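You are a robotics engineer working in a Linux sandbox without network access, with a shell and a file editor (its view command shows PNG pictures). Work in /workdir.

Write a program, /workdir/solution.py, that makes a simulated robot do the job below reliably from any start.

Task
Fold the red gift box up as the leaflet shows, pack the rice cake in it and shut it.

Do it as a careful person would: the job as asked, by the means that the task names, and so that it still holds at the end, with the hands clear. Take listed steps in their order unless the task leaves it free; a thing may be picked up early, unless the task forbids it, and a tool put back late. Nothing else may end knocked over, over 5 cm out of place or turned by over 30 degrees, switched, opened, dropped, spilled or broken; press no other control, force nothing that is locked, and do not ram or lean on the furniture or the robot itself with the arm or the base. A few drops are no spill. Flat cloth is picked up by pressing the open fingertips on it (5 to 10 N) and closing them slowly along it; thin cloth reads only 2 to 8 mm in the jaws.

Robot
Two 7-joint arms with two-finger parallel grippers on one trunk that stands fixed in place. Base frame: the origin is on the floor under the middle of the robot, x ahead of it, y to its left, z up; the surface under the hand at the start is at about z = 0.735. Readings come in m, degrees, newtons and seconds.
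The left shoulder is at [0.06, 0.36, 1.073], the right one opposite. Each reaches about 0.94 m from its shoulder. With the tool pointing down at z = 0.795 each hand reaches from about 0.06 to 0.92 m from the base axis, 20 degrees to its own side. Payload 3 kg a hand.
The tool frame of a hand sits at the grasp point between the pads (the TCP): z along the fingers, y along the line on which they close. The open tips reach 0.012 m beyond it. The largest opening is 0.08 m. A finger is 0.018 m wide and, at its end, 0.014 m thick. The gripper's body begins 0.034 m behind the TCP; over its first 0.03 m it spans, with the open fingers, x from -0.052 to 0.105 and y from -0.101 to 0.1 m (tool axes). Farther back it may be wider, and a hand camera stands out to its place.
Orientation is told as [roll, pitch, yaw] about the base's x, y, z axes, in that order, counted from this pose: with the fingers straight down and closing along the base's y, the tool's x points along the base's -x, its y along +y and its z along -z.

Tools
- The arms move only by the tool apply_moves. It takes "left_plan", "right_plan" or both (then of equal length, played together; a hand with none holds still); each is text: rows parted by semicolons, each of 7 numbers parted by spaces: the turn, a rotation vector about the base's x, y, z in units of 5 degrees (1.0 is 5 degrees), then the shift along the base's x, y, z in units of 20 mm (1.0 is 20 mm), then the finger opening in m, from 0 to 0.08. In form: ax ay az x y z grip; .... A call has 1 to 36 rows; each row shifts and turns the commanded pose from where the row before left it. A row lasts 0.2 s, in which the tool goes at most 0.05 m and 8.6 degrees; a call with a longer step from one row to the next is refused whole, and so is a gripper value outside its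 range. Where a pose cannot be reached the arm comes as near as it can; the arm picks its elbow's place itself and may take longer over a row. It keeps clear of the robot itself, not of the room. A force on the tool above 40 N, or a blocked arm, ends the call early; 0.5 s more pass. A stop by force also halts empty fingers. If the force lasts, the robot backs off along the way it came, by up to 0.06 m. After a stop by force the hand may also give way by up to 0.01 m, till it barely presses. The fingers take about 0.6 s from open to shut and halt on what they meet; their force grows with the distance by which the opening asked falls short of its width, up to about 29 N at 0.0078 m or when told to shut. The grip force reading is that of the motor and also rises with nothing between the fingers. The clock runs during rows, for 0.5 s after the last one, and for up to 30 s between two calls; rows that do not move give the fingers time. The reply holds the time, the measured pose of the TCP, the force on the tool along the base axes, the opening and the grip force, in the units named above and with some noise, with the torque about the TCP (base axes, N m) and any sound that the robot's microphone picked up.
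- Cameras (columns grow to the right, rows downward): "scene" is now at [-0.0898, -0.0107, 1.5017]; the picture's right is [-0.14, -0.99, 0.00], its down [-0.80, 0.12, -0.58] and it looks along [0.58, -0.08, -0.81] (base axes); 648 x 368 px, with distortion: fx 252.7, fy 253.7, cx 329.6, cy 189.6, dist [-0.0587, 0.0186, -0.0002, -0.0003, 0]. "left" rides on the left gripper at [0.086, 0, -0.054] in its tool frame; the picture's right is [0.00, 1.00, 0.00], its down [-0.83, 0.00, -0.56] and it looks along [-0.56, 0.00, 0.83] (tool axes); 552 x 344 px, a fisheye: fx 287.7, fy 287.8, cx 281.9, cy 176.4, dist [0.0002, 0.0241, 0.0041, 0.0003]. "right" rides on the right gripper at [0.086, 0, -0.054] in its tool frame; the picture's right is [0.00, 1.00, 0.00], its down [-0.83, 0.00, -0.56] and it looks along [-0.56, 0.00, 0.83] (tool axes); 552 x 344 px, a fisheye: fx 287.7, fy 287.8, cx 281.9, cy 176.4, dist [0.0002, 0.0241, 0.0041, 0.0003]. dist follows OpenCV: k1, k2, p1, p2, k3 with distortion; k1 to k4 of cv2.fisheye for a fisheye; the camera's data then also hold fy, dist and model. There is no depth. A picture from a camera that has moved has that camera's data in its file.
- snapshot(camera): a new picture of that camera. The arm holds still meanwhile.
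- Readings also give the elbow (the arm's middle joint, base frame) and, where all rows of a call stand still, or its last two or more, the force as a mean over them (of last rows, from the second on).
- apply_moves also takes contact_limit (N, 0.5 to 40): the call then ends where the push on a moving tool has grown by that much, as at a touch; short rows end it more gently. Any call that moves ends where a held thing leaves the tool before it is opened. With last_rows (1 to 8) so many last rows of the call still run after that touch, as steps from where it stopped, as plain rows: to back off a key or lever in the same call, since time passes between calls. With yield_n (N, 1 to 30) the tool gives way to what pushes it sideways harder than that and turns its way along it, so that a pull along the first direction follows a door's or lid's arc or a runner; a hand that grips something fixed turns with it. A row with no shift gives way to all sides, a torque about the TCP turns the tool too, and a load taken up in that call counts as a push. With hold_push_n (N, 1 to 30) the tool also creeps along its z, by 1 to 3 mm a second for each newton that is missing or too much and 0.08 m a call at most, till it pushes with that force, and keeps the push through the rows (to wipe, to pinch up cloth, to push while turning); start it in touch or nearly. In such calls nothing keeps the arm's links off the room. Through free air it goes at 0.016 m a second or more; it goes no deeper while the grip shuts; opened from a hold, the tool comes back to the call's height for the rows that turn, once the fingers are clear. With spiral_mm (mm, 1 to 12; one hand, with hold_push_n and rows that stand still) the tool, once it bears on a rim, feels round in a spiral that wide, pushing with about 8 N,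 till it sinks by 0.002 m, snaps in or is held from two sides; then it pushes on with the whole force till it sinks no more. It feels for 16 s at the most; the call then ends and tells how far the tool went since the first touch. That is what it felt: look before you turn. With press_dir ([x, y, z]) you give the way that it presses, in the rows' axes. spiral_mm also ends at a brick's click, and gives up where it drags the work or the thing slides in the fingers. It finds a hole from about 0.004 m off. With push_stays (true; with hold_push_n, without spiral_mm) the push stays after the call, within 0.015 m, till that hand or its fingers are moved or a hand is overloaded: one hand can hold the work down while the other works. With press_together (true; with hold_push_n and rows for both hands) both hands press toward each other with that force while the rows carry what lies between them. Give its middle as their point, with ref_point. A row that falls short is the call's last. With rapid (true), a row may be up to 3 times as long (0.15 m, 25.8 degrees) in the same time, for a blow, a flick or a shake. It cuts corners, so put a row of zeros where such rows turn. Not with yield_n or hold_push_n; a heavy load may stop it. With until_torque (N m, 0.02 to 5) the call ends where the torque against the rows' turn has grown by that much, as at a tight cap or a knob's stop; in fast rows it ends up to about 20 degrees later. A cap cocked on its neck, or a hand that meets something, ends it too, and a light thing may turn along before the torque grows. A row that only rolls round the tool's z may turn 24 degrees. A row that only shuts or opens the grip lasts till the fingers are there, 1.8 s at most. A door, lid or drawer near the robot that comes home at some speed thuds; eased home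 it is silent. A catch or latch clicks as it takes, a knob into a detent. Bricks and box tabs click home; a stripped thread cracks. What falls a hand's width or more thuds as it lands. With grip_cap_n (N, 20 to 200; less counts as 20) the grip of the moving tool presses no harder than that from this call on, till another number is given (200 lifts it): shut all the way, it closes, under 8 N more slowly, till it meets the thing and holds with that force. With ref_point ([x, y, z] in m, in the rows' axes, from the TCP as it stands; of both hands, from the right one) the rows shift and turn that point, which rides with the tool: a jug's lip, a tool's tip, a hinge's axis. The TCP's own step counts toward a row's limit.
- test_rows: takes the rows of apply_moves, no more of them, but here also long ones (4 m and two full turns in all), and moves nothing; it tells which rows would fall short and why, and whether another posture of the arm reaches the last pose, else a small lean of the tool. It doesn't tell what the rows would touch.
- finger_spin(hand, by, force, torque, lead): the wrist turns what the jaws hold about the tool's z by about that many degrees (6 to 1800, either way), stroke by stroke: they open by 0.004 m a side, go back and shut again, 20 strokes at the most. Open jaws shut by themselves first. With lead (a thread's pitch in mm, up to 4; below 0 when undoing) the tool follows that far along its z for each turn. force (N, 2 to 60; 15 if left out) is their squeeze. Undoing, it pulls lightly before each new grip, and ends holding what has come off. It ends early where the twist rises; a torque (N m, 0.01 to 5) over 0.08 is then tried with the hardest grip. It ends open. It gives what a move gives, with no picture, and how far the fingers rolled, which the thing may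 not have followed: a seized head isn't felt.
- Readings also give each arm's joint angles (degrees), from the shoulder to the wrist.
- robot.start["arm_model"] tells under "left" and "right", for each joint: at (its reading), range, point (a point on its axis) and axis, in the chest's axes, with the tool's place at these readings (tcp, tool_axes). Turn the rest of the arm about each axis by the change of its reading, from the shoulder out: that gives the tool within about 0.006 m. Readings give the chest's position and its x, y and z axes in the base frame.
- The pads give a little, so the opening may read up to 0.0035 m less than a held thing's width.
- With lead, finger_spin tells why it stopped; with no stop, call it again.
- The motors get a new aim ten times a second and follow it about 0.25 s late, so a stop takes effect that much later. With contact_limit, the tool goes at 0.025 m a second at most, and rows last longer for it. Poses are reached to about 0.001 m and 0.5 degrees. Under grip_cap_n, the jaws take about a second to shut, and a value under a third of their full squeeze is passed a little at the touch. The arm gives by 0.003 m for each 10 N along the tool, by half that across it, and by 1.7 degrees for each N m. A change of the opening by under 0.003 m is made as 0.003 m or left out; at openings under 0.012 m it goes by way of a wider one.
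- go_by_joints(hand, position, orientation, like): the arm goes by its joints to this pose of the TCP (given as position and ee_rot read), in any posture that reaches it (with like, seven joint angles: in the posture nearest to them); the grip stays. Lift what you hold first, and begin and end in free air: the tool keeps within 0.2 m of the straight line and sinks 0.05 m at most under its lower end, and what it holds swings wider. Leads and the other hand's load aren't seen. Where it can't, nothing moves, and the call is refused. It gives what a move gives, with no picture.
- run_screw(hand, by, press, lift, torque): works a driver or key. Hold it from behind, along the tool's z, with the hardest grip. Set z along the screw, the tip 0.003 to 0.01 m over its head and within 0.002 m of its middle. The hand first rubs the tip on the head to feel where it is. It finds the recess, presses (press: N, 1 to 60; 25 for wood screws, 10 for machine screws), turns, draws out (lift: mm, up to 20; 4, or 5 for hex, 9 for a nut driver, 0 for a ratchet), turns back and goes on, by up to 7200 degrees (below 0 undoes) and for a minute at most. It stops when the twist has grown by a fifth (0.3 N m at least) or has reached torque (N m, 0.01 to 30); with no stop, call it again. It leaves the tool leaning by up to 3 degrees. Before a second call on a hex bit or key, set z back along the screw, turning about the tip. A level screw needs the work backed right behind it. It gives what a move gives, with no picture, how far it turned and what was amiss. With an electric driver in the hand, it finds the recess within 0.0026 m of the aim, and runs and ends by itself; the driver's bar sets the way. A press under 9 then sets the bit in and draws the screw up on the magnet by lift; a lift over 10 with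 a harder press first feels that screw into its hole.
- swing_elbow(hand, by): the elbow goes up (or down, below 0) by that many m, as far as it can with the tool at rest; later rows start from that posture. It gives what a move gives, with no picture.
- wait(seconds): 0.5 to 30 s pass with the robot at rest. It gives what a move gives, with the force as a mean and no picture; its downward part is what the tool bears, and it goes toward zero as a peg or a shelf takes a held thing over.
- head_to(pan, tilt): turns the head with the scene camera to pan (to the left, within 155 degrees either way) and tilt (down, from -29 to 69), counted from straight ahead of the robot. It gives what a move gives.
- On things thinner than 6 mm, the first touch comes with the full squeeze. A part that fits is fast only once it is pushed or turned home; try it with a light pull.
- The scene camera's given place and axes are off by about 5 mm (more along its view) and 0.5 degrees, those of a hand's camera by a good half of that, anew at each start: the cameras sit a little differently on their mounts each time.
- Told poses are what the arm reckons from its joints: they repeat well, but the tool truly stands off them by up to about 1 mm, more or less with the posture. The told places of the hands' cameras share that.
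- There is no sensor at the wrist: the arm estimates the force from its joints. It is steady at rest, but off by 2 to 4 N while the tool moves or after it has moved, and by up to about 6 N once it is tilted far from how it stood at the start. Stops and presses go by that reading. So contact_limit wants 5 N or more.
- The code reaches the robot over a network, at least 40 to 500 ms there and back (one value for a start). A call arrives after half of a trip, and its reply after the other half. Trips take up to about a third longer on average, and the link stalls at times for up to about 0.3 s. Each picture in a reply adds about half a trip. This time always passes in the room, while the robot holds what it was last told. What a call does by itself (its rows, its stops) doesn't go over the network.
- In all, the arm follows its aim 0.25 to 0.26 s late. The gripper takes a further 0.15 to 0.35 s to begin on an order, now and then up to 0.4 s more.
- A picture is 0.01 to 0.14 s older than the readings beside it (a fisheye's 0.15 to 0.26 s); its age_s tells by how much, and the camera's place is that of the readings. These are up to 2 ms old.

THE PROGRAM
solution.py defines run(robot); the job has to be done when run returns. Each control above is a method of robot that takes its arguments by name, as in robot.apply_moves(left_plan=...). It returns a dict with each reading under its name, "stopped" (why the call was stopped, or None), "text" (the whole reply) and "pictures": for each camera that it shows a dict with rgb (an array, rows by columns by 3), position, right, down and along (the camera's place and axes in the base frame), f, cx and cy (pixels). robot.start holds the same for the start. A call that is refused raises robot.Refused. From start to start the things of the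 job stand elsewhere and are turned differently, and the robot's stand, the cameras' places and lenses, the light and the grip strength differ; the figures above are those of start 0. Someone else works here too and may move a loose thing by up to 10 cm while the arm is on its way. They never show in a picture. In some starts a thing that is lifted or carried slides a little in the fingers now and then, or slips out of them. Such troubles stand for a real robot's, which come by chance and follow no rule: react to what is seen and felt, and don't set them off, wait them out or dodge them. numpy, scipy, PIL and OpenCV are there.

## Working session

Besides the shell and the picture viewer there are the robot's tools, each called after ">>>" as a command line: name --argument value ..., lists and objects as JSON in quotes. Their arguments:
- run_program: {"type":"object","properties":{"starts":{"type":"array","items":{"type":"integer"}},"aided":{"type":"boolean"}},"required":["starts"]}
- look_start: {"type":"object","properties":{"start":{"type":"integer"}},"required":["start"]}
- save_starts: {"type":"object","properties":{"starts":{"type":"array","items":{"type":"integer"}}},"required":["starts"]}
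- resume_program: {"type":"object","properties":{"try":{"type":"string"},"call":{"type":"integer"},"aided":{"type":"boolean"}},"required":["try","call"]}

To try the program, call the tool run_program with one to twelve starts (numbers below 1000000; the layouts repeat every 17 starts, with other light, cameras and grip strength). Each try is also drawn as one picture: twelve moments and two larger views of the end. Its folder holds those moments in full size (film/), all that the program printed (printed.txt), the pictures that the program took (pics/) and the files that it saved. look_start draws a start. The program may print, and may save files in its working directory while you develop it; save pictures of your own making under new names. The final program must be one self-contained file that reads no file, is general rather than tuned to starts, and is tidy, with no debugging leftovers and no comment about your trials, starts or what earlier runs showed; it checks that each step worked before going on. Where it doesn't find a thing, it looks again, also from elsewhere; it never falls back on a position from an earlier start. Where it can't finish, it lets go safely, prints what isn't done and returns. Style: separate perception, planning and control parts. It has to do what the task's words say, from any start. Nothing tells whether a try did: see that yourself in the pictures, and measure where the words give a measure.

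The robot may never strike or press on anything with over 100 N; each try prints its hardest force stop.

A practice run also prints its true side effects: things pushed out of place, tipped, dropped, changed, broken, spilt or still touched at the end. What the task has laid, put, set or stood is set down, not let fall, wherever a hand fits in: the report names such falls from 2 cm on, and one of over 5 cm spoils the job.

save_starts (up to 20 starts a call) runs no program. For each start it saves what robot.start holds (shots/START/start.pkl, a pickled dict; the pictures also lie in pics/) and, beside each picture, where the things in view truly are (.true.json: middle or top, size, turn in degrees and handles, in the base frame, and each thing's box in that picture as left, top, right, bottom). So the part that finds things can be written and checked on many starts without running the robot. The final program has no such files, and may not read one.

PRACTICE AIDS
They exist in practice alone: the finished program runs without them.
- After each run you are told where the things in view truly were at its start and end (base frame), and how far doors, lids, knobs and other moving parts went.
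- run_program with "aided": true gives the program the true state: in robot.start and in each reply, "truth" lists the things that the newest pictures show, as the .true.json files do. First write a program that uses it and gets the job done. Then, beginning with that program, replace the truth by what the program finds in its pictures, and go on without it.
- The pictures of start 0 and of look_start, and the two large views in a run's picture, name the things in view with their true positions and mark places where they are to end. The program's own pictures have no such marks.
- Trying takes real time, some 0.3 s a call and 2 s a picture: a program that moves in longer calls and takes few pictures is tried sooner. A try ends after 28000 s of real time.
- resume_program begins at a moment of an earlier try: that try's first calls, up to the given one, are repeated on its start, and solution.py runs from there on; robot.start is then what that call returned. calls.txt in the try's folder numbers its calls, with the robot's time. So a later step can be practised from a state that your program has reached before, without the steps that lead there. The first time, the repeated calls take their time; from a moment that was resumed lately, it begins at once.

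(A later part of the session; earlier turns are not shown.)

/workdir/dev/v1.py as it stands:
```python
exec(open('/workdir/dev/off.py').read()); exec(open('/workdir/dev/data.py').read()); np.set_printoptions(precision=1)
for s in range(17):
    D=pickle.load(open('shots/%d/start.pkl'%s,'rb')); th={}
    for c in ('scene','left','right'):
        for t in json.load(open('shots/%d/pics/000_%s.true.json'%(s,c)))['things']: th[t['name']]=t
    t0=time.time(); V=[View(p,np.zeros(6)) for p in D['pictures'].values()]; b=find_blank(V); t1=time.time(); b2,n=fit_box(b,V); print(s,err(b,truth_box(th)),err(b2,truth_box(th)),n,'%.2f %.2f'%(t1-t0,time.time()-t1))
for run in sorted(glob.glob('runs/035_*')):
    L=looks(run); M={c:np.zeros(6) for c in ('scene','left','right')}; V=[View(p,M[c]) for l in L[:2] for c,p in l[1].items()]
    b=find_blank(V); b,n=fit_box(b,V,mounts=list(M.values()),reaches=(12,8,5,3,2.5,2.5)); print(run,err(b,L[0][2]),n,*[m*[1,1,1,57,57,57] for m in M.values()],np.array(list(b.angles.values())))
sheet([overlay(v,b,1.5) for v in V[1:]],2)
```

```bash
cd /workdir && sed -n 1,379p src/a_control.py
```

```text
"""Fold the gift box as its leaflet shows, pack the rice cake and shut the lid.

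Lengths are in mm and angles in degrees unless they go to the robot. Work is planned in the box
frame: origin on the board under the middle of the box floor, u toward the lid, v to the left, z up.
"""
import contextlib
import re
from collections import namedtuple

import cv2
import numpy as np
from scipy import ndimage
from scipy.spatial.transform import Rotation

HANDS = ("left", "right")
FINGERS_DOWN = np.diag([-1.0, 1.0, -1.0])
TIP = 12.2  # how far the fingertips reach beyond the TCP

Pose = namedtuple("Pose", "point axes gap")


class Trouble(Exception):
    """A step did not go as planned."""


def turn(axis, angle):
    return Rotation.from_euler(axis, angle, degrees=True).as_matrix()


def cos_sin(angle):
    return np.cos(np.radians(angle)), np.sin(np.radians(angle))


def steps(start, end, size=12):
    return np.linspace(start, end, int(np.ceil(abs(end - start) / size)) + 1)


def angle_between(axes, other):
    return np.degrees(np.arccos(np.clip((np.trace(axes @ other.T) - 1) / 2, -1, 1)))


class Frame:
    """A level frame on the board. Mirrored, it swaps left and right, hands included."""

    def __init__(self, origin, yaw, side=1):
        self.origin, self.yaw, self.side = np.array(origin, float), yaw, side
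        self.flip = np.diag([1.0, side, 1.0])
        self.axes = turn("z", yaw) @ self.flip

    def mirrored(self, side=-1):
        return Frame(self.origin, self.yaw, self.side * side)

    def moved(self, u=0.0, v=0.0, z=0.0, yaw=0.0):
        return Frame(self.to_base((u, v, z)), self.yaw + self.side * yaw, self.side)

    def to_base(self, points):
        return np.asarray(points, float) @ self.axes.T + self.origin

    def from_base(self, points):
        return (np.asarray(points, float) - self.origin) @ self.axes

    def hand(self, name):
        return name if self.side > 0 else HANDS[name == "left"]

    def pose_to_base(self, pose):
        return Pose(self.to_base(pose.point), self.axes @ pose.axes @ self.flip, pose.gap)

    def pose_from_base(self, pose):
        return Pose(self.from_base(pose.point), self.axes.T @ pose.axes @ self.flip, pose.gap)


# ---------------------------------------------------------------------------------------------
# Control
# ---------------------------------------------------------------------------------------------

FAST, BRISK, FOLD, SLOW = 45, 22, 10, 4  # mm a row
ROW_TURN, CALL_ROWS = 8.3, 36
LEAST_TWIST = {"left": -240, "right": -120}

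Beat = namedtuple("Beat", "step rows ways free")


def beat(step=FAST, rows=1, **ways):
    """One stretch that both hands play together; each way is a pose or a list of poses."""
    return Beat(step, rows, {hand: [way] if isinstance(way, Pose) else list(way) for hand, way in ways.items()}, False)


def fly(**ways):
    """A first beat through free air, on which an arm may take up another posture."""
    return beat(**ways)._replace(free=True)


def tilt_and_twist(axes, least=-np.pi):
    rotation = Rotation.from_matrix(axes @ FINGERS_DOWN)
    _, _, z, w = rotation.as_quat()
    twist = (2 * np.arctan2(z, w) - least) % (2 * np.pi) + least
    return np.append((rotation * Rotation.from_euler("z", -twist)).as_rotvec()[:2], twist)


def blend(hand, start, end, share):
    """A pose between two others; the hand never twists the far way round, where its wrist's range ends."""
    least = np.radians(LEAST_TWIST[hand])
    x, y, twist = (1 - share) * tilt_and_twist(start.axes, least) + share * tilt_and_twist(end.axes, least)
    axes = (Rotation.from_rotvec([x, y, 0]) * Rotation.from_euler("z", twist)).as_matrix() @ FINGERS_DOWN
    return Pose(start.point + share * (end.point - start.point), axes, end.gap)


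def refined(hand, way):
    return [way[0]] + [blend(hand, a, b, share) for a, b in zip(way, way[1:])
                       for share in np.linspace(0, 1, 2 + int(angle_between(a.axes, b.axes) / 20))[1:]]


def rows_along(way, step):
    """How many rows it takes to reach each pose of a way from its first."""
    legs = [max(np.linalg.norm(b.point - a.point) / step, angle_between(a.axes, b.axes) / ROW_TURN, 1e-6)
            for a, b in zip(way, way[1:])]
    return np.concatenate([[0], np.cumsum(legs)])


def sample(hand, way, marks, count):
    poses = []
    for mark in np.linspace(0, marks[-1], count + 1)[1:]:
        leg = min(np.searchsorted(marks, mark - 1e-9), len(way) - 1)
        poses.append(blend(hand, way[leg - 1], way[leg], (mark - marks[leg - 1]) / (marks[leg] - marks[leg - 1])))
    return poses


def row_text(start, end):
    swing = Rotation.from_matrix(end.axes @ start.axes.T).as_rotvec(degrees=True)
    numbers = [*swing / 5, *(end.point - start.point) / 20, end.gap / 1000]
    return " ".join(f"{number:.5f}" for number in numbers)


class Arm:
    """Kinematics of one arm, for many postures at once."""

    def __init__(self, start, hand):
        model, chest = start["arm_model"][hand], np.array(start["chest position"])
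        to_base = np.array(start["chest axes"]).T
        self.home, self.limits = np.radians(model["at"]), np.radians(model["range"]).T
        self.points = (np.array(model["point"]) @ to_base.T + chest) * 1000
        self.axes = np.array(model["axis"]) @ to_base.T
        self.axes /= np.linalg.norm(self.axes, axis=1, keepdims=True)
        self.tcp = (to_base @ model["tcp"] + chest) * 1000
        self.tool = to_base @ np.array(model["tool_axes"]).T
        self.outward = 1 if hand == "left" else -1

    def forward(self, joints):
        """The joints' points and axes, the TCP and the tool's axes."""
        swing, shift = np.eye(3) + np.zeros((len(joints), 3, 3)), np.zeros((len(joints), 3))
        points, axes = [], []
        for point, axis, angle in zip(self.points, self.axes, (joints - self.home).T):
            points.append(swing @ point + shift)
            axes.append(swing @ axis)
            swing = swing @ Rotation.from_rotvec(angle[:, None] * axis).as_matrix()
            shift = points[-1] - swing @ point
        return np.stack(points, 1), np.stack(axes, 1), swing @ self.tcp + shift, swing @ self.tool

    def reach(self, pose, joints, rounds, plane=None):
        """Least-motion steps toward the pose, as the controller takes them; a plane's normal also places the elbow."""
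        for _ in range(rounds):
            points, axes, tcp, tool = self.forward(joints)
            error = np.hstack([(pose.point - tcp) / 300,
                               Rotation.from_matrix(pose.axes @ tool.transpose(0, 2, 1)).as_rotvec()])
            rates = np.dstack([np.cross(axes, tcp[:, None] - points) / 300, axes])
            if plane is not None:
                lift = np.einsum("njk,nk->nj", np.cross(axes, points[:, 3:4] - points), plane) * (np.arange(7) < 3)
                error = np.column_stack([error, np.einsum("nk,nk->n", points[:, 0] - points[:, 3], plane) / 300])
                rates = np.dstack([rates, lift / 300])
            gram = rates.transpose(0, 2, 1) @ rates + 1e-4 * np.eye(error.shape[1])
            step = (rates @ np.linalg.solve(gram, error[..., None]))[..., 0]
            joints = joints + step / np.maximum(1, np.abs(step).max(1, keepdims=True) / 0.3)
        return joints, np.linalg.norm(error, axis=1)

    def swivel_axes(self, wrist):
        """The outward and upward directions across the line from the shoulder to the wrist."""
        along = wrist - self.points[0]
        level = np.cross([0, 0, 1], along)
        up = np.cross(along, level)
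        level, up = (axis / np.linalg.norm(axis, axis=-1, keepdims=True) for axis in (level, up))
        return self.outward * level, up

    def swivel(self, joints):
        """How far the elbow is swung outward from upright."""
        points = self.forward(joints)[0]
        out, up = (((points[:, 3] - points[:, 0]) * axis).sum(1) for axis in self.swivel_axes(points[:, 4]))
        return np.degrees(np.arctan2(out, up))

    def swung(self, pose, joints, swivel):
        """The postures with the tool still at the pose and the elbow swung to the given angles, which must be near."""
        out, up = self.swivel_axes(self.forward(joints)[0][:, 4])
        c, s = cos_sin(np.reshape(swivel, (-1, 1)))
        return self.reach(pose, joints, 4, c * out - s * up)[0]

    def swings(self, pose, joints):
        """For each posture, itself and those that the elbow swings to without meeting a limit or flipping the wrist."""
        found = [joints]
        for step in (-10, 10):
            now = joints
            for _ in range(7):
                swivel = self.swivel(now) + step
                then = self.swung(pose, now, swivel)
                free = (self.room(then) > np.minimum(0.5, self.room(now))) & (np.abs(then - now).max(1) < 0.5)
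                useful = np.abs(swivel - 55) < np.maximum(40, np.abs(swivel - step - 55))
                now = np.where((free & useful)[:, None], then, now)
                found.append(now)
        return np.stack(found, 1)

    def elbow_out(self, pose):
        """A posture for the pose from which the elbow can be swung without passing over the shoulder."""
        heading = -self.outward * np.degrees(np.arctan2(*(pose.point - self.points[0])[1::-1]))
        joints = self.reach(pose, np.radians([[heading - 60, 45, 80, 130, -45, 65, 0]]), 30)[0]
        for swivel in steps(self.swivel(joints)[0], 20):
            joints = self.swung(pose, joints, swivel)
        joints[:, 6] = (joints[:, 6] - self.limits[0, 6]) % (2 * np.pi) + self.limits[0, 6]
        return joints

    def stretch(self, pose):
        """How far the wrist is from the shoulder, as a share of what the arm reaches with ease."""
        return np.linalg.norm(pose.point - 220 * pose.axes[:, 2] - self.points[0]) / 770

    def room(self, joints):
        """The least distance of a joint from its limit, or of the wrist from lying straight, in tens of degrees."""
        low, high = self.limits
        return np.degrees(np.minimum(np.minimum(joints - low, high - joints).min(1), joints[:, 5])) / 10

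    def follow(self, joints, poses):
        """Where each posture ends after the poses, and its ease on the way: from 1 on, all joints have room."""
        ease = np.full(len(joints), np.inf)
        for pose in poses:
            before, (joints, error) = joints, self.reach(pose, joints, 3)
            stride = np.degrees(np.abs(joints - before)).max(1)
            ease = np.min([ease, self.room(joints), 3 - error / 0.004, 3.2 - stride / 10, self.swivel(joints) / 12], 0)
        return joints, ease


class Arms:
    """Plays planned beats on the robot and keeps track of where both hands were sent."""

    def __init__(self, robot):
        self.robot, self.reply = robot, robot.start
        self.arm = {hand: Arm(robot.start, hand) for hand in HANDS}
        self.aim = {hand: self.measured(hand) for hand in HANDS}
        self.heard = ""

    def call(self, control, **arguments):
        try:
            self.reply = {**self.reply, **getattr(self.robot, control)(**arguments)}
        except self.robot.Refused as refusal:
            raise Trouble(str(refusal)) from refusal
        self.heard += self.reply["text"].partition("heard:")[2]
        return self.reply

    def measured(self, hand):
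        axes = Rotation.from_euler("xyz", self.reply[hand + "_ee_rot"], degrees=True).as_matrix() @ FINGERS_DOWN
        return Pose(np.array(self.reply[hand + "_position"]) * 1000, axes, float(np.clip(self.gap(hand), 0, 80)))

    def gap(self, hand):
        return self.reply[hand + "_finger_gap"] * 1000

    def grip(self, hand):
        return self.reply[hand + "_grip_force"]

    def pinches(self, hand):
        """Whether the jaws, told to shut, have card between them."""
        return self.aim[hand].gap == 0 and 1.5 < self.gap(hand) < 13

    def force(self, hand):
        return np.array(self.reply[hand + "_force"])

    def joints(self, hand):
        return np.radians([self.reply[hand + "_joint angles"]])

    def aimed(self, frame):
        return {hand: frame.pose_from_base(self.aim[frame.hand(hand)]) for hand in HANDS}

    def settle(self, hand):
        """Takes the pose of an unloaded hand as its aim, since the controller's aim drifts at stops and releases."""
        if np.linalg.norm(self.force(hand)) < 7:
            self.aim[hand] = self.measured(hand)._replace(gap=self.aim[hand].gap)

    def tracks(self, frame, beats):
        """The pose of each hand after every row, beginning with the one it starts from."""
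        tracks = {hand: [self.aim[hand]] for hand in HANDS}
        for step, least, ways, _ in beats:
            ways = {frame.hand(hand): map(frame.pose_to_base, way) for hand, way in ways.items()}
            ways = {hand: refined(hand, [tracks[hand][-1], *way]) for hand, way in ways.items()}
            marks = {hand: rows_along(way, step) for hand, way in ways.items()}
            count = max([least] + [int(np.ceil(mark[-1] - 0.01)) for mark in marks.values()])
            for hand, track in tracks.items():
                track += sample(hand, ways[hand], marks[hand], count) if hand in ways else [track[-1]] * count
        return tracks

    def play(self, frame, beats, later=(), **options):
        """Later beats are not played, but the elbows are placed to suit them too."""
        free = beats[0].free
        flight = len(self.tracks(frame, beats[:1])["left"]) if free and len(beats) + len(later) > 1 else 0
        hands = {frame.hand(hand) for each in (*beats, *later) for hand in each.ways}
        tracks = self.tracks(frame, [*beats, *later])
        whole = all([self.place_elbow(hand, tracks[hand], 1 if free else 0.3, flight) for hand in sorted(hands)])
        for hand in map(frame.hand, beats[0].ways if free else ()):
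            self.settle(hand)
        self.send(self.tracks(frame, beats if whole else beats[:1]), options)
        if not whole:
            tracks = self.tracks(frame, [*beats[1:], *later])
            for hand in sorted(hands):
                self.place_elbow(hand, tracks[hand], 1, 0)
            self.send(self.tracks(frame, beats[1:]), options)

    def place_elbow(self, hand, track, enough, flight):
        """Swings the elbow, with the tool at rest, to where the arm follows the track best.

        Tells whether that will do, or another swing is due after the first poses of the track, the flight.
        """
        arm, joints = self.arm[hand], self.joints(hand)
        if track[-1] is track[0] or arm.swivel(joints)[0] < 4 or arm.follow(joints, track[1:])[1][0] >= enough:
            return True
        postures = arm.swings(track[0], joints)[0]
        ease, whole = arm.follow(postures, track)[1], True
        if flight and ease.max() < 1:
            landed, first = arm.follow(postures, track[:flight])
            second = arm.follow(arm.swings(track[flight - 1], landed).reshape(-1, 7), track[flight - 1:])[1]
            in_two = np.minimum(first, second.reshape(len(postures), -1).max(1))
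            if in_two.max() > ease.max() + 0.2:
                ease, whole = in_two, False
        rise = arm.forward(postures)[0][:, 3, 2] - arm.forward(joints)[0][0, 3, 2]
        best = np.argmax(np.minimum(ease, 1.8) + 0.2 * (np.abs(rise) < 1) - arm.swivel(postures) / 400)
        if abs(rise[best]) >= 1:
            self.call("swing_elbow", hand=hand, by=float(rise[best]) / 1000)
            self.settle(hand)
        return whole

    def send(self, tracks, options):
        """Sends the tracks as rows.

        Card that gives way in the jaws is reported as a thing lost, and a hand that presses may be stopped by a jolt:
        the rows go on after the first kind of stop, and twice after the second.
        """
        jolts = 0
        while len(tracks["left"]) > 1:
            parts = {hand: track[:CALL_ROWS + 1] for hand, track in tracks.items()}
            moving = [hand for hand, part in parts.items() if part[-1] is not part[0]] or HANDS
            plans = {hand + "_plan": ";".join(map(row_text, parts[hand], parts[hand][1:])) for hand in moving}
            self.call("apply_moves", **plans, **options)
            stop = self.reply["stopped"] or ""
            self.aim = {hand: part[-1] for hand, part in parts.items()}
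            if not stop and "out of reach" not in self.reply["text"]:
                tracks = {hand: track[CALL_ROWS:] for hand, track in tracks.items()}
                continue
            rows = min([len(parts["left"]) - 1] + [int(row) for row in re.findall(r"row (\d+)", stop)])
            for hand in HANDS if stop else moving:
                self.aim[hand] = self.measured(hand)._replace(gap=parts[hand][rows].gap)
            jolts += "held thing left" not in stop
            if not stop or jolts > 2 or "contact_limit" in options:
                raise Trouble(stop or "a hand fell short")
            tracks = self.rest_of(tracks, rows, moving)

    def rest_of(self, tracks, rows, moving):
        """The tracks from where the hands were stopped, which may be a little before the end of so many rows."""
        def distance(row):
            return sum(np.linalg.norm(tracks[hand][row].point - self.aim[hand].point) for hand in moving).round()
        reached = min(range(rows, 0, -1), key=distance)
        return {hand: [*(blend(hand, self.aim[hand], track[reached], share) for share in (0, 1 / 3, 2 / 3)),
                       *track[reached:]] for hand, track in tracks.items()}

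    def is_cramped(self, hand):
        """Whether the elbow has turned inward, or the shoulder or the wrist has flipped."""
        joints = self.joints(hand)
        return self.arm[hand].swivel(joints)[0] < 6 or min(joints[0, 1], joints[0, 5]) < 0

    def spread_elbow(self, hand, pose):
        """Goes to the pose with the elbow outward, where the arms keep clear of each other."""
        arm, angles = self.arm[hand], Rotation.from_matrix(pose.axes @ FINGERS_DOWN).as_euler("xyz", degrees=True)
        with contextlib.suppress(Trouble):
            if abs(arm.swivel(self.joints(hand))[0]) > 15:
                self.call("swing_elbow", hand=hand, by=0.3)
            self.call("go_by_joints", hand=hand, position=list(pose.point / 1000), orientation=list(angles),
                      like=list(np.degrees(arm.elbow_out(pose)[0])))
        self.settle(hand)
```

```bash
cd /workdir && sed -n 1,75p src/c_plan.py; grep -n "def on_lid" -A95 src/c_plan.py | sed -n 1,130p
```

```text
# ---------------------------------------------------------------------------------------------
# Planning
# ---------------------------------------------------------------------------------------------

FRONT, BACK = (-HALF_WIDTH, CARD / 2), (HALF_WIDTH, CARD / 2)  # (u, z) of the two long creases
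SCOOP_GAP = 24


def attitude(yaw=0.0, back=0.0, side=0.0):
    """Tool axes. At yaw 0 the jaws close along v, camera in front; the wrist leans to +u by back, to +v by side."""
    return turn("y", back) @ turn("x", -side) @ turn("z", yaw) @ FINGERS_DOWN


def put(spot, point, axes, gap):
    """The pose that brings a spot of the tool to a point."""
    return Pose(np.asarray(point, float) - axes @ np.asarray(spot, float), axes, gap)


def pad(finger, point, axes, gap):
    """The end of the pad of the finger on the tool's +y (1) or -y (-1) side is at the point."""
    return put((0, finger * gap / 2, TIP), point, axes, gap)


def tips(point, axes, gap):
    """The fingertips stand on the point, with their lowest corner at its height."""
    corners = np.array([(x, y, z) for x, z in ((-9, 8.5), (-5.5, TIP), (5.5, TIP), (9, 8.5))
                        for y in (-gap / 2 - 13, gap / 2 + 13)])
    pose = put((0, 0, TIP), point, axes, gap)
    return shifted(pose, z=point[2] - (corners @ axes[2] + pose.point[2]).min())


def shifted(pose, u=0.0, v=0.0, z=0.0):
    return pose._replace(point=pose.point + (u, v, z))


def drawn_back(pose, distance):
    return pose._replace(point=pose.point - distance * pose.axes[:, 2])


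def at_height(pose, z):
    return shifted(pose, z=z - pose.point[2])


def upright(pose):
    return pose._replace(axes=attitude(np.degrees(tilt_and_twist(pose.axes)[2])))


def about(crease, radius, elevation, v):
    """A point at that radius from a long crease; elevation counts from +u."""
    c, s = cos_sin(elevation)
    return np.array([crease[0] + radius * c, v, crease[1] + radius * s])


def mirror(pose):
    flip = np.diag([1.0, -1.0, 1.0])
    return Pose(flip @ pose.point, flip @ pose.axes @ flip, pose.gap)


def both(step, way, rows=1):
    """The right hand goes the way, and the left one its mirror image."""
    return beat(step, rows, right=way, left=[mirror(pose) for pose in way])


HAND_ROOM = np.array([(25, 355), (47, 225), (82, 170)])  # corners (u, v) of the left hand's room beside the box
CAKE_LANE = BOARD_HALF[1] + 43  # the cake waits on the table, along the board's left edge


def cake_clearance(workplace, cake):
    """How far the cake lies from the left hand's room."""
    return (workplace.from_base(cake_hull(cake))[:, None, :2] - HAND_ROOM).max(2).min()


def choose_workplace(board, cake=None):
399:def on_lid(wall, lid, along, depth, v):
400-    """A point along the lid from its hinge and at a depth in front of its inner face; lid counts from +u."""
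401-    c, s = cos_sin(lid)
402-    return about(BACK, WALL, wall, v) + (along * c - depth * s, 0, along * s + depth * c)
403-
404-
405-PARKED = tips((0, -240, 170), attitude(70, side=-25), 40)
406-
407-
408-def park(now, higher=0):
409-    return [beat(right=[at_height(now["right"], max(now["right"].point[2], 150)), shifted(PARKED, z=higher)])]
410-
411-
412-def push_lid_back(now, wall):
413-    def pusher(lid, depth=0):
414-        return put((-9, 0, TIP), on_lid(wall, lid, 116, depth, -60), attitude(), 0)
415-    arc = [pusher(lid) for lid in steps(wall, -12)]
416-    start = pusher(wall, 24)
417-    return [fly(right=[at_height(now["right"], 230), at_height(start, 230)]),
418-            beat(BRISK, right=start),
419-            beat(BRISK, right=arc),
420-            beat(),
421-            beat(BRISK, right=[pusher(lid) for lid in steps(0, 60)] + [pusher(60, 30)]),
422-            beat(right=[shifted(pusher(60, 30), v=-130), PARKED])]
423-
424-
425-def set_lid(now, wall, lid, stages):
426-    """The left hand, which holds the lid, takes the back wall and the lid through the stages, each a pair of angles."""
427-    def moved(to_wall, to_lid):
428-        pose = swung(now["left"], on_lid(wall, lid, 0, 0, 0), "y", lid - to_lid)
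429-        return shifted(pose, *(on_lid(to_wall, lid, 0, 0, 0) - on_lid(wall, lid, 0, 0, 0)))
430-    stages = np.array([(wall, lid), *stages])
431-    return [beat(FOLD, left=[moved(*angles) for angles in np.linspace(a, b, 6)[1:]])
432-            for a, b in zip(stages, stages[1:])]
433-
434-
435-# The cake is too soft for the grip of the jaws. Loose jaws steer it, and two hands carry it by its ends.
436-
437-LOOSE_GAP, SLACK = 48, 16  # the cake turns that far between jaws that are that far open
438-
439-
440-def lies_ready(board, cake):
441-    """Whether the cake lies flat on the table and about along the lane, where both hands have room and reach it."""
442-    along, across = np.abs(cos_sin(cake.yaw - board.yaw))
443-    v = board.from_base(cake.centre)[1]
444-    return along > 0.9 and v - 60 * across > BOARD_HALF[1] + 16 and (v < CAKE_LANE + 35 or cake.centre[1] < 280)
445-
446-
447-def steering(board, cake):
448-    """A frame under the cake with u along it, and the least turn to the board's edge that the left wrist can make."""
449-    starts, ends = (yaw % 180 - np.array([0, 180, 360]) for yaw in (cake.yaw, board.yaw))
450-    ways = [(start, end - start) for start in starts for end in ends if -200 < start < 25 and -190 < end <= 10]
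451-    yaw, swing = min(ways, key=lambda way: abs(way[1]))
452-    return Frame((*cake.centre[:2], GROUND.origin[2]), yaw), swing
453-
454-
455-def loose_jaws(z, gap, yaw=0, place=(0, 0)):
456-    return tips((*place, z), attitude(yaw), gap)
457-
458-
459-def over_cake(now, z):
460-    return [fly(left=[at_height(now["left"], max(now["left"].point[2], z + TIP)), loose_jaws(z, 72)])]
461-
462-
463-def astride_cake():
464-    return [beat(SLOW + 1, left=loose_jaws(5, 72))]
465-
466-
467-def steer_cake(swing, place):
468-    """The jaws turn the cake, then shove it sideways to the place."""
469-    past = swing + np.clip(3 * swing, -SLACK, SLACK)
470-    return [beat(left=loose_jaws(5, LOOSE_GAP)), beat(rows=2),
471-            beat(rows=int(abs(past) / 5) + 1, left=loose_jaws(5, LOOSE_GAP, past)),
472-            beat(left=loose_jaws(5, LOOSE_GAP, swing)),
473-            beat(7, left=loose_jaws(5, LOOSE_GAP, swing, place)), beat(rows=2),
474-            beat(left=loose_jaws(5, 64, swing, place)),
475-            beat(BRISK, left=loose_jaws(150, 64, swing, place))]
476-
477-
478-Hold = namedtuple("Hold", "u v z yaw lean")  # the underside of a cake that lies along v at yaw 0; the wrists' lean
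479-HOLD_HEIGHT, HOLD_SPAN, CLEAR_SPAN = 27, 61, 90
480-FINGER_BACK = (0, -54, TIP)
481-OVER_BOX, IN_BOX = Hold(-10, 0, 75, 0, 18), Hold(4, 0, 4.5, 0, 18)
482-OVER_LID = 205
483-
484-
485-def hold_of(frame, cake):
486-    """For a cake on the table; the right hand takes its near end."""
487-    return Hold(*frame.from_base(cake.centre)[:2], -BOARD, (cake.yaw - frame.yaw + 70) % 180 - 160, 0)
488-
489-
490-def held_cake(frame, hold):
491-    return Cake(frame.to_base((hold.u, hold.v, hold.z + CAKE_SIZE[2] / 2)), frame.yaw + hold.yaw + 90, 0)
492-
493-
494-def cake_ends(hold, span=HOLD_SPAN, rise=0):
```

```bash
cd /workdir && cat dev/cl.py; cat /tmp/v1.py 2>/dev/null | head -30; cat dev/st.py | head -40
```

```text
"""cl.py START variants.py [-v]: closing phase in the model, forked from the state after the lid flaps"""
import sys; _a=sys.argv[1:]; sys.argv[1:]=[x for x in _a if x=='-v']; __name__='x'
exec(open('/workdir/dev/job.py').read())
import mujoco
V0=VERB; VERB=False; NOISE=0
S=int(_a[0]); pk='/tmp/cl_%d.pkl'%S
make(S,seed=S); job=Job(M)
KEEP=('cmd','gap','q','off','mx','mn','creep','latched')
if os.path.exists(pk):
    D=pickle.load(open(pk,'rb')); M.d.qpos[:]=D['qpos']; M.d.ctrl[:]=D['ctrl']; M.d.qvel[:]=0
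    for k in KEEP: setattr(M,k,D[k])
    M.advance(0.3); job.arms.reply={**job.arms.reply,**M.reply(None)}; job.arms.aim={h:Pose(*p) for h,p in D['aim'].items()}
    job.box=tbox(); job.board=Frame(*D['board']); job.cake=find_cake(0); job.seen=job.box.angles
else:
    for st in (job.make_room,job.fold_long_walls,job.fold_ears,job.raise_outer_walls,job.fold_double_walls,job.open_lid,job.pack_cake,job.fold_lid_flaps): st()
    pickle.dump({'qpos':M.d.qpos.copy(),'ctrl':M.d.ctrl.copy(),**{k:getattr(M,k) for k in KEEP},'aim':{h:tuple(p) for h,p in job.arms.aim.items()},'board':(job.board.origin,job.board.yaw)},open(pk,'wb'))
VERB=V0
def setup(mu=0.45,lid=1,du=0,dv=0,dyaw=0,dlid=0,lag=1,wing=(1,1),damp=260,muf=1):
    for i,n in enumerate(M.gn):
        if n[1:4] in('tip','pad','sha'): M.m.geom_friction[i,0]=muf; M.m.geom_priority[i]=2
    M.m.geom('board').friction[0]=mu; M.My[M.names.index('Lid')]*=lid
    for n,w in zip(('lw','rw'),wing): M.My[M.names.index(n)]*=w
    for c in 'LR':
        for i in range(3): M.m.dof_damping[M.m.joint(c+str(i)).dofadr[0]]=damp
    b=tbox(); job.box=Box(b.frame.moved(du,dv,yaw=dyaw),{**b.angles,'lid':b.angles['lid']+dlid})
    am=M.apply_moves
    def late(**k):
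        for h in HANDS:
            if k.get(h+'_plan'):
                R=[r.split() for r in k[h+'_plan'].split(';')]; G=[str(M.gap[h])]*lag+[r[6] for r in R]
                k[h+'_plan']=';'.join(' '.join(r[:6]+[g if i<len(R)-1 else r[6]]) for i,(r,g) in enumerate(zip(R,G)))
        return am(**k)
    M.apply_moves=late; FLAGS.clear()
def state(b0):
    b=tbox(); return 'd%s y%.0f '%(b0.frame.from_base(b.frame.origin)[:2],b.frame.yaw-b0.frame.yaw)+' '.join('%s=%.0f'%(k,b.angles[LONG[k]]) for k in('Lid','T','lw','rw'))
def forked(f):
    sys.stdout.flush(); p=os.fork()
    if not p:
        try: f()
        except Exception as e:
            import traceback; print('EXC',repr(e) if isinstance(e,(Trouble,GiveUp)) else traceback.format_exc())
    os.waitpid(p,0)
exec(open(_a[1]).read())
def touched(): return ' '.join('%s=%.0f'%kv for kv in sorted(ACC.items()) if kv[0][0]=='!' or kv[1]>0.8 and re.search('[LR](tip|sha|bod|bla|cam|sta|l7)',kv[0]) and not re.search(r'tip./(Lid|lw|rw)|Lid/.tip',kv[0]) or 'cake' in kv[0] and 'floor' not in kv[0])
PH=[dict(mu=.35,lid=1.3,wing=(.6,.6),muf=.6),dict(mu=.25,lid=2,wing=(.6,.6),muf=.5)]
for e in(dict(),dict(dlid=6),dict(dlid=-6),dict(dv=4),dict(dyaw=2),dict(du=4),dict(du=-4,dlid=4,dyaw=1)):
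  for c in PH:
    def f():
        setup(**c,**e); b0=tbox(); w,l=job.wall_and_lid(); out=[]
        job.play(PLAIN,take_wings(w,l)+wings_in(w,l)); out.append(state(b0)+' '+touched())
        job.play(PLAIN,crease_lid(w)); out.append(state(b0)+' '+touched()); print(e,' | '.join(out))
    forked(f)
"""st.py save START: runs the job offline and pickles the state before every Job method in MARKS.  exec this file for load(start,mark)"""
import sys; _main=__name__=='__main__' and len(sys.argv)>1 and sys.argv[1]=='save'
exec(open('/workdir/dev/job.py').read().split("if __name__")[0])
MARKS=['fold_long_walls','fold_back_wall','fold_ears_and_flaps','fold_double_walls','open_lid','pack_cake','fold_lid_flaps','fold_tuck','shut_lid']
def keep(j,name): pickle.dump((M.state(),j.arms.aim,j.arms.reply,j.box,j.board,j.cake),open('/tmp/job_%s_%d.pkl'%(name,START),'wb'))
def load(start,name,mu=None):
    global START; START=start
    if 'M' not in globals() or M.number!=start: make(start,seed=start); M.number=start
    j=Job(M); st,j.arms.aim,j.arms.reply,j.box,j.board,j.cake=pickle.load(open('/tmp/job_%s_%d.pkl'%(name,start),'rb')); M.restore(st); FLAGS.clear(); ACC.clear()
    if mu:
        for i,n in enumerate(M.gn):
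            if n[1:4] in('tip','pad','sha'): M.m.geom_friction[i,0]=mu
    return j
def A(keys): b=tbox(); return ' '.join('%s=%.0f'%(k,b.angles[LONG[k]]) for k in keys.split())
if _main:
    def marked(n,f):
        def w(s,*a):
            if n not in SEEN: SEEN.add(n); keep(s,n)
            return f(s,*a)
        return w
    for n in MARKS: setattr(Job,n,marked(n,getattr(Job,n)))
    for START in map(int,[a for a in sys.argv[2:] if a[0]!='-']):
        SEEN=set(); run(make(START,seed=START)); print(START,A('F B Lid T'),FLAGS)
```

```bash
cd /workdir && sed -n 75,400p src/c_plan.py
```

```text
def choose_workplace(board, cake=None):
    """Of the places on the board that are clear of the leaflet and the cake, the one that the arms reach best."""
    def fits(place):
        floor = board.from_base(place.to_base([(u, v, 0) for u, v in PANELS["floor"].outline]))
        return ((np.abs(floor[:, :2]) < BOARD_HALF - 15).all() and board.from_base(place.origin)[0] <= -115
                and (cake is None or cake_clearance(place, cake) >= 10))

    def strain(place):
        x, y, _ = place.origin
        return np.hypot(2.5 * (x - 455), y + 160 - 1.5 * max(x - 470, 0))
    places = [GROUND.moved(x, y, yaw=-2) for x in range(410, 541, 5)
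              for y in range(-260, -39, 5) if x <= 490 or y >= -90]
    return min(filter(fits, places), key=strain, default=None)


def cake_in_lane(board, u, v=CAKE_LANE):
    return Cake(board.to_base((u, v, CAKE_SIZE[2] / 2 - BOARD)), board.yaw, 0)


def choose_cake_place(board, workplace):
    """Along the lane, no farther off than it takes."""
    cakes = [cake_in_lane(board, u, CAKE_LANE + 20) for u in range(-60, 131, 10)]
    return max(cakes, key=lambda cake: min(cake_clearance(workplace, cake), 25))


def draw_back(now, hands):
    return [beat(BRISK, **{hand: shifted(drawn_back(now[hand], 30), z=30) for hand in hands})]


def stand_up(now, hands):
    """For a hand that cannot draw back, because its wrist leans toward the robot."""
    return [beat(BRISK, **{hand: upright(shifted(now[hand], z=30)) for hand in hands})]


def survey(view):
    """Both hands look down on the blank: first from the front, then from the sides."""
    pose = (tips((20, -150, 240), attitude(back=15), 76), tips((50, -175, 200), attitude(90), 76))[view]
    return [both(FAST, [pose])._replace(free=True)]


WING_EDGE, FLAP_EDGE = (200, 110), (57, 185)


def slide_forward(distance, left, right):
    """Each hand pushes the far edge of the lid wing or of the side flap on its side."""
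    def pusher(edge, pushed, z):
        return tips((edge[0] - pushed, -edge[1], z), attitude(90, back=-12), 4)

    def pushers(pushed, z):
        return dict(left=mirror(pusher(left, pushed, z)), right=pusher(right, pushed, z))
    return [fly(**pushers(-8, 60)),
            beat(BRISK, **pushers(-8, 8)),
            beat(SLOW, **pushers(-8, -0.6)),
            beat(7, **pushers(distance, -0.6)),
            beat(BRISK, **pushers(distance - 4, 20)),
            both(FAST, [tips((40, -165, 150), attitude(90), 76)])]


def swung(pose, pivot, axis, angle):
    """The pose after a turn about a line through the pivot."""
    swing = turn(axis, angle)
    return Pose(swing @ (pose.point - pivot) + pivot, swing @ pose.axes, pose.gap)


def wall_grip(angle, v, gap=0, reach=40):
    """Jaws astride the front wall, which stands at that angle from flat."""
    return Pose(about(FRONT, reach, 180 - angle, v), attitude(-90, back=angle - 90), gap)


def front_scoop(u, z, back=-26, side=0):
    return pad(-1, (u, 18, z), attitude(-90, back, side), SCOOP_GAP)


def floor_holder(u, z):
    return tips((u, -95, z), attitude(back=30), 76)


def scoop_arc(crease, radius, end):
    start = [front_scoop(-104, -3), front_scoop(-100, 0, -28), front_scoop(-97, 5, -32)]
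    arc = [front_scoop(*about(crease, radius, 180 - a, 0)[::2], -32, np.interp(a, (12, 25, 55, 90), (0, 8, 10, 18)))
           for a in steps(600 / radius, end)]
    return start, arc


def touch_blank(now, u):
    return [fly(right=[at_height(now["right"], max(now["right"].point[2], 36)), floor_holder(u, 26)]),
            beat(BRISK, right=floor_holder(u, 11)),
            beat(SLOW, right=floor_holder(u, -1))]


def bear_down(now, hand, depth):
    return [beat(SLOW, **{hand: shifted(now[hand], z=-depth)})]


def scoop_front_edge(now, start):
    return [fly(left=[at_height(now["left"], max(now["left"].point[2], 56)), front_scoop(-112, 40, -12, 8)]),
            beat(BRISK, left=front_scoop(-112, 6)),
            beat(SLOW, left=[front_scoop(-112, -3), *start])]


def ease_back_crease(now):
    """With the back wall held down, lifting the front edge bends the back crease, so the lid stands off the board."""
    start, arc = scoop_arc(BACK, 142, 52)
    down = [shifted(pose, u=-3) for pose in arc[::-1]] + [front_scoop(-110, -3)]
    return [*scoop_front_edge(now, start), beat(BRISK, left=arc), beat(BRISK, left=down)]


def leave_front_edge():
    return [beat(BRISK, left=[front_scoop(-130, -2), front_scoop(-126, 50, -12, 8)])]


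def fold_front_wall(now):
    start, arc = scoop_arc(FRONT, 50, 132)
    return [*scoop_front_edge(now, start),
            beat(FOLD, left=arc),
            beat(rows=2),
            beat(BRISK, left=arc[::-1][:7] + [front_scoop(-90, 66, -32, 10)])]


def hold_side_flap():
    def holder(z):
        return tips((-4, 166, z), attitude(-90, side=24), 46)
    return [fly(left=[tips((-64, 136, 90), attitude(-90, side=10), 46), holder(40)]),
            beat(BRISK, left=holder(11)),
            beat(3, left=holder(-1))]


def fold_back_wall(now, wall, v, gap):
    """The fingers get under the far edge of the lid and bring it over."""
    def pusher(radius, elevation):
        return put((9, 0, TIP), about(BACK, radius, elevation, v), attitude(back=18), gap)
    under, above = max(wall - 3, 5), pusher(208, wall + 11)
    arc = [pusher(196, under)] + [pusher(182, a) for a in steps(under + 11, 140)]
    return [fly(right=[shifted(now["right"], z=35), shifted(above, u=-90, v=-60, z=40), shifted(above, z=25)]),
            beat(BRISK, right=pusher(208, under)),
            beat(FOLD, right=arc[:2]),
            beat(30, right=arc[2:]),
            beat(rows=2),
            beat(right=arc[::-1][:6] + [pusher(228, 72)])]


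def take_front_wall(now, angle):
    grip = wall_grip(angle, 70, 30, reach=32)
    return [fly(left=[upright(at_height(now["left"], 100)), drawn_back(grip, 70)],
                right=tips((60, -220, 200), attitude(), 76)),
            beat(BRISK, left=grip),
            beat(left=grip._replace(gap=0))]


def ear_point(end, wall, fold, along, up):
    """A point of the right ear of the front (-1) or back (1) wall: along from its hinge, up from the wall's foot."""
    (cw, sw), (cf, sf) = cos_sin(wall), cos_sin(fold)
    return np.array([end * (HALF_WIDTH + up * cw - along * sf * sw), -95 - along * cf,
                     CARD / 2 + up * sw + along * sf * cw])


def fold_ear(end, wall):
    """The pad of the outer finger meets the free edge of the front (-1) or back (1) ear aslant and sweeps it round."""
    slant = 45 if end > 0 else 35
    axes = attitude(end * slant, back=-10 if end > 0 else 0, side=-6)

    def pusher(fold):
        along, up = np.interp(fold, (45, 90), (40, 32)), np.interp(fold, (45, 90), (30, 24))
        return pad(-1, ear_point(end, wall, fold, along, up) - (0, 0, 9), axes, 40)
    c, s = cos_sin(slant)
    start = shifted(pusher(0), u=end * 12 * s, v=-12 * c)
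    arc = [pusher(fold) for fold in steps(0, 130 if end > 0 else 122, 15)]
    return [fly(right=at_height(start, 95)),
            beat(BRISK, right=start),
            beat(FOLD, right=arc),
            beat(),
            beat(BRISK, right=arc[::-1][:5] + [shifted(arc[3], u=end * 4, v=-4)]),
            beat(right=at_height(arc[3], 95))]


def carry(now, u, v, yaw):
    """The free hand goes along, which keeps it out of the way and the box in its sight."""
    return [beat(BRISK, **{hand: shifted(swung(now[hand], np.zeros(3), "z", yaw), u, v) for hand in HANDS})]


def beside(radius, elevation, inward=0.0, z=CARD / 2):
    """A point at that radius from a line along the right side; elevation counts from outward."""
    c, s = cos_sin(elevation)
    return np.array([0, -HALF_LENGTH + inward - radius * c, z + radius * s])


def raise_side(now, pivot, tilt):
    """The left hand tips the box about v = pivot; the right one gets a pad under the side flap and folds it up."""
    def scoop(point):
        return pad(-1, point, attitude(side=-27), 44)
    tipped = swung(now["left"], np.array([0, pivot, 0]), "x", -tilt)
    arc = [scoop(beside(np.interp(a, (20, 90), (112, 100)), a)) for a in steps(16, 106)]
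    return [fly(right=[at_height(now["right"], 100), scoop((0, -240, 70))]),
            beat(BRISK, left=tipped, right=scoop((0, -238, 12))),
            beat(FOLD, right=scoop((0, -217, 14))),
            beat(FOLD, left=now["left"], right=arc[0]),
            beat(BRISK, right=arc),
            beat(),
            beat(BRISK, right=arc[::-1][:5] + [scoop(beside(135, 45))])]


def let_go_front(now):
    opened = now["left"]._replace(gap=30)
    return [beat(left=opened), beat(left=[drawn_back(opened, 50), tips((-20, 230, 170), attitude(-45), 40)])]


def lid_grip(wall, lid, gap, low=False):
    """The left jaws astride the left edge of the lid; they reach past the wing at its upper end."""
    along, v, lean = (62, 85, 45) if low else (70, 80, 50)
    return Pose(on_lid(wall, lid, along, 0, v), attitude(90, back=90 - lid, side=lean), gap)


def take_lid(now, wall, lid, low=False):
    grip = lid_grip(wall, lid, 46, low)
    return [fly(left=[at_height(now["left"], 190), drawn_back(grip, 70)]),
            beat(BRISK, left=grip),
            beat(left=grip._replace(gap=0))]


def set_gap(now, hand, gap):
    return [beat(**{hand: now[hand]._replace(gap=gap)})]


def retake_lid(wall, lid, low):
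    return [beat(FOLD, left=lid_grip(wall, lid, 30, low)), beat(left=lid_grip(wall, lid, 0, low))]


def swing_lid(now, angle):
    return [beat(FOLD, left=[swung(now["left"], about(BACK, 0, 0, 0), "y", -a) for a in steps(0, angle)[1:]])]


def let_go_lid(now):
    opened = now["left"]._replace(gap=40)
    return [beat(left=opened), beat(left=drawn_back(opened, 70))]


def palm(u, v, z, lean=10, back=-23):
    """The inner edge of the right palm, where it meets the back of the rear finger, is at the point."""
    return put((-20, -25, -34), (u, v, z), attitude(90, back=back, side=-lean), 0)


def bar_side(now):
    """The palm lays the side flap over while the fingers right the front wall; the wall top then locks both ears.

    The hand leans toward the robot until it is down, or the wall's edge would jam on the finger's sloping back.
    """
    rise = [palm(-88, v, z, 14, 0) for v, z in ((-230, 58), (-204, 58), (-184, 76), (-160, 88), (-125, 88))]
    return [fly(right=[at_height(now["right"], 130), at_height(rise[0], 80)]),
            beat(BRISK, right=rise),
            beat(BRISK, right=palm(-98, -100, 86)),
            beat(FOLD, right=palm(-98, -77, 86)),
            beat(FOLD, right=palm(-44, -75, 89)),
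            beat(FOLD, right=palm(-42, -72, 69, 5)),
            beat(SLOW, right=[palm(-37, -70, 65, 2, -10), palm(-35, -68, 62, 0, 0), palm(-35, -64, 55, 0, 0)]),
            beat()]


def lift_bar(now):
    return [beat(FOLD, right=shifted(now["right"], u=-12, z=3)),
            beat(BRISK, right=[palm(-64, -90, 100, 8, 0), palm(-75, -170, 130, 8, 0)])]


ROLL_U = -15


def side_jaws(inward, z, side, gap):
    return put((0, 0, TIP), beside(0, 0, inward, z) + (ROLL_U, 0, 0), attitude(side=side), gap)


def roll_side(pinned):
    """The back of the inner finger rolls the flap over the ears, until the jaws stand astride the double wall.

    A flap that the ears pin down is first lifted with the jaws shut, so that the outer finger clears the board.
    """
    def pusher(point, lean=15, gap=64):
        return put((0, gap / 2 + 13, TIP), point + (ROLL_U, 0, 0), attitude(side=-lean), gap)
    if pinned:
        rise = [pusher(beside(np.interp(a, (20, 55), (114, 103)), a), np.interp(a, (30, 70), (30, 15)), 0)
                for a in steps(7, 70, 9)]
        lift = [beat(FOLD, right=rise[:3]), beat(BRISK, right=rise[3:]), beat(right=pusher(beside(104, 74)), rows=3)]
    else:
        rise = [pusher(beside(104, a)) for a in steps(30, 74)]
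        lift = [beat(BRISK, right=rise)]
    over = [pusher(beside(np.interp(a, (90, 180), (44, 50)), a, 3.4, 62)) for a in steps(100, 180, 20)]
    return [fly(right=[at_height(shifted(rise[0], v=-34), 150), shifted(rise[0], v=-24)]),
            *lift,
            beat(BRISK, right=pusher(beside(104, 88))),
            beat(FOLD, right=over),
            beat(right=side_jaws(15, 47, -13, 48), rows=3),
            beat(FOLD, right=[side_jaws(17, 38, -10, 48), side_jaws(14, 22, 0, 48)])]


DOUBLE_WALL = 9.3


def seat_side():
    return [beat(FOLD, right=side_jaws(5, 22, 0, 24), rows=3)]


def squeeze_side(gap, z=22):
    """The jaws swing the inner wall up against the ears, which brings its tab over the slot."""
    return [beat(SLOW, right=side_jaws(4, z, 0, 15)), beat(right=side_jaws(4, z, 0, gap)), beat(rows=2)]


def press_side(gap, z):
    """The palm comes down on the wall top."""
    return [beat(2, right=side_jaws(4, z, 0, gap)), beat(rows=2)]


def clamp_side():
    grip = side_jaws(4, 26, 0, 32)
    return [fly(right=[tips((-10, -220, 150), attitude(40, side=-25), 32), shifted(drawn_back(grip, 80), u=-15, v=-50),
                       drawn_back(grip, 60)]),
            beat(BRISK, right=grip),
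            beat(right=grip._replace(gap=0))]


def leave_side(now):
    opened = now["right"]._replace(gap=24)
    return [beat(right=opened),
            beat(BRISK, right=drawn_back(opened, 50)),
            beat(right=[shifted(drawn_back(opened, 80), v=-60), PARKED])]


def on_lid(wall, lid, along, depth, v):
    """A point along the lid from its hinge and at a depth in front of its inner face; lid counts from +u."""
```

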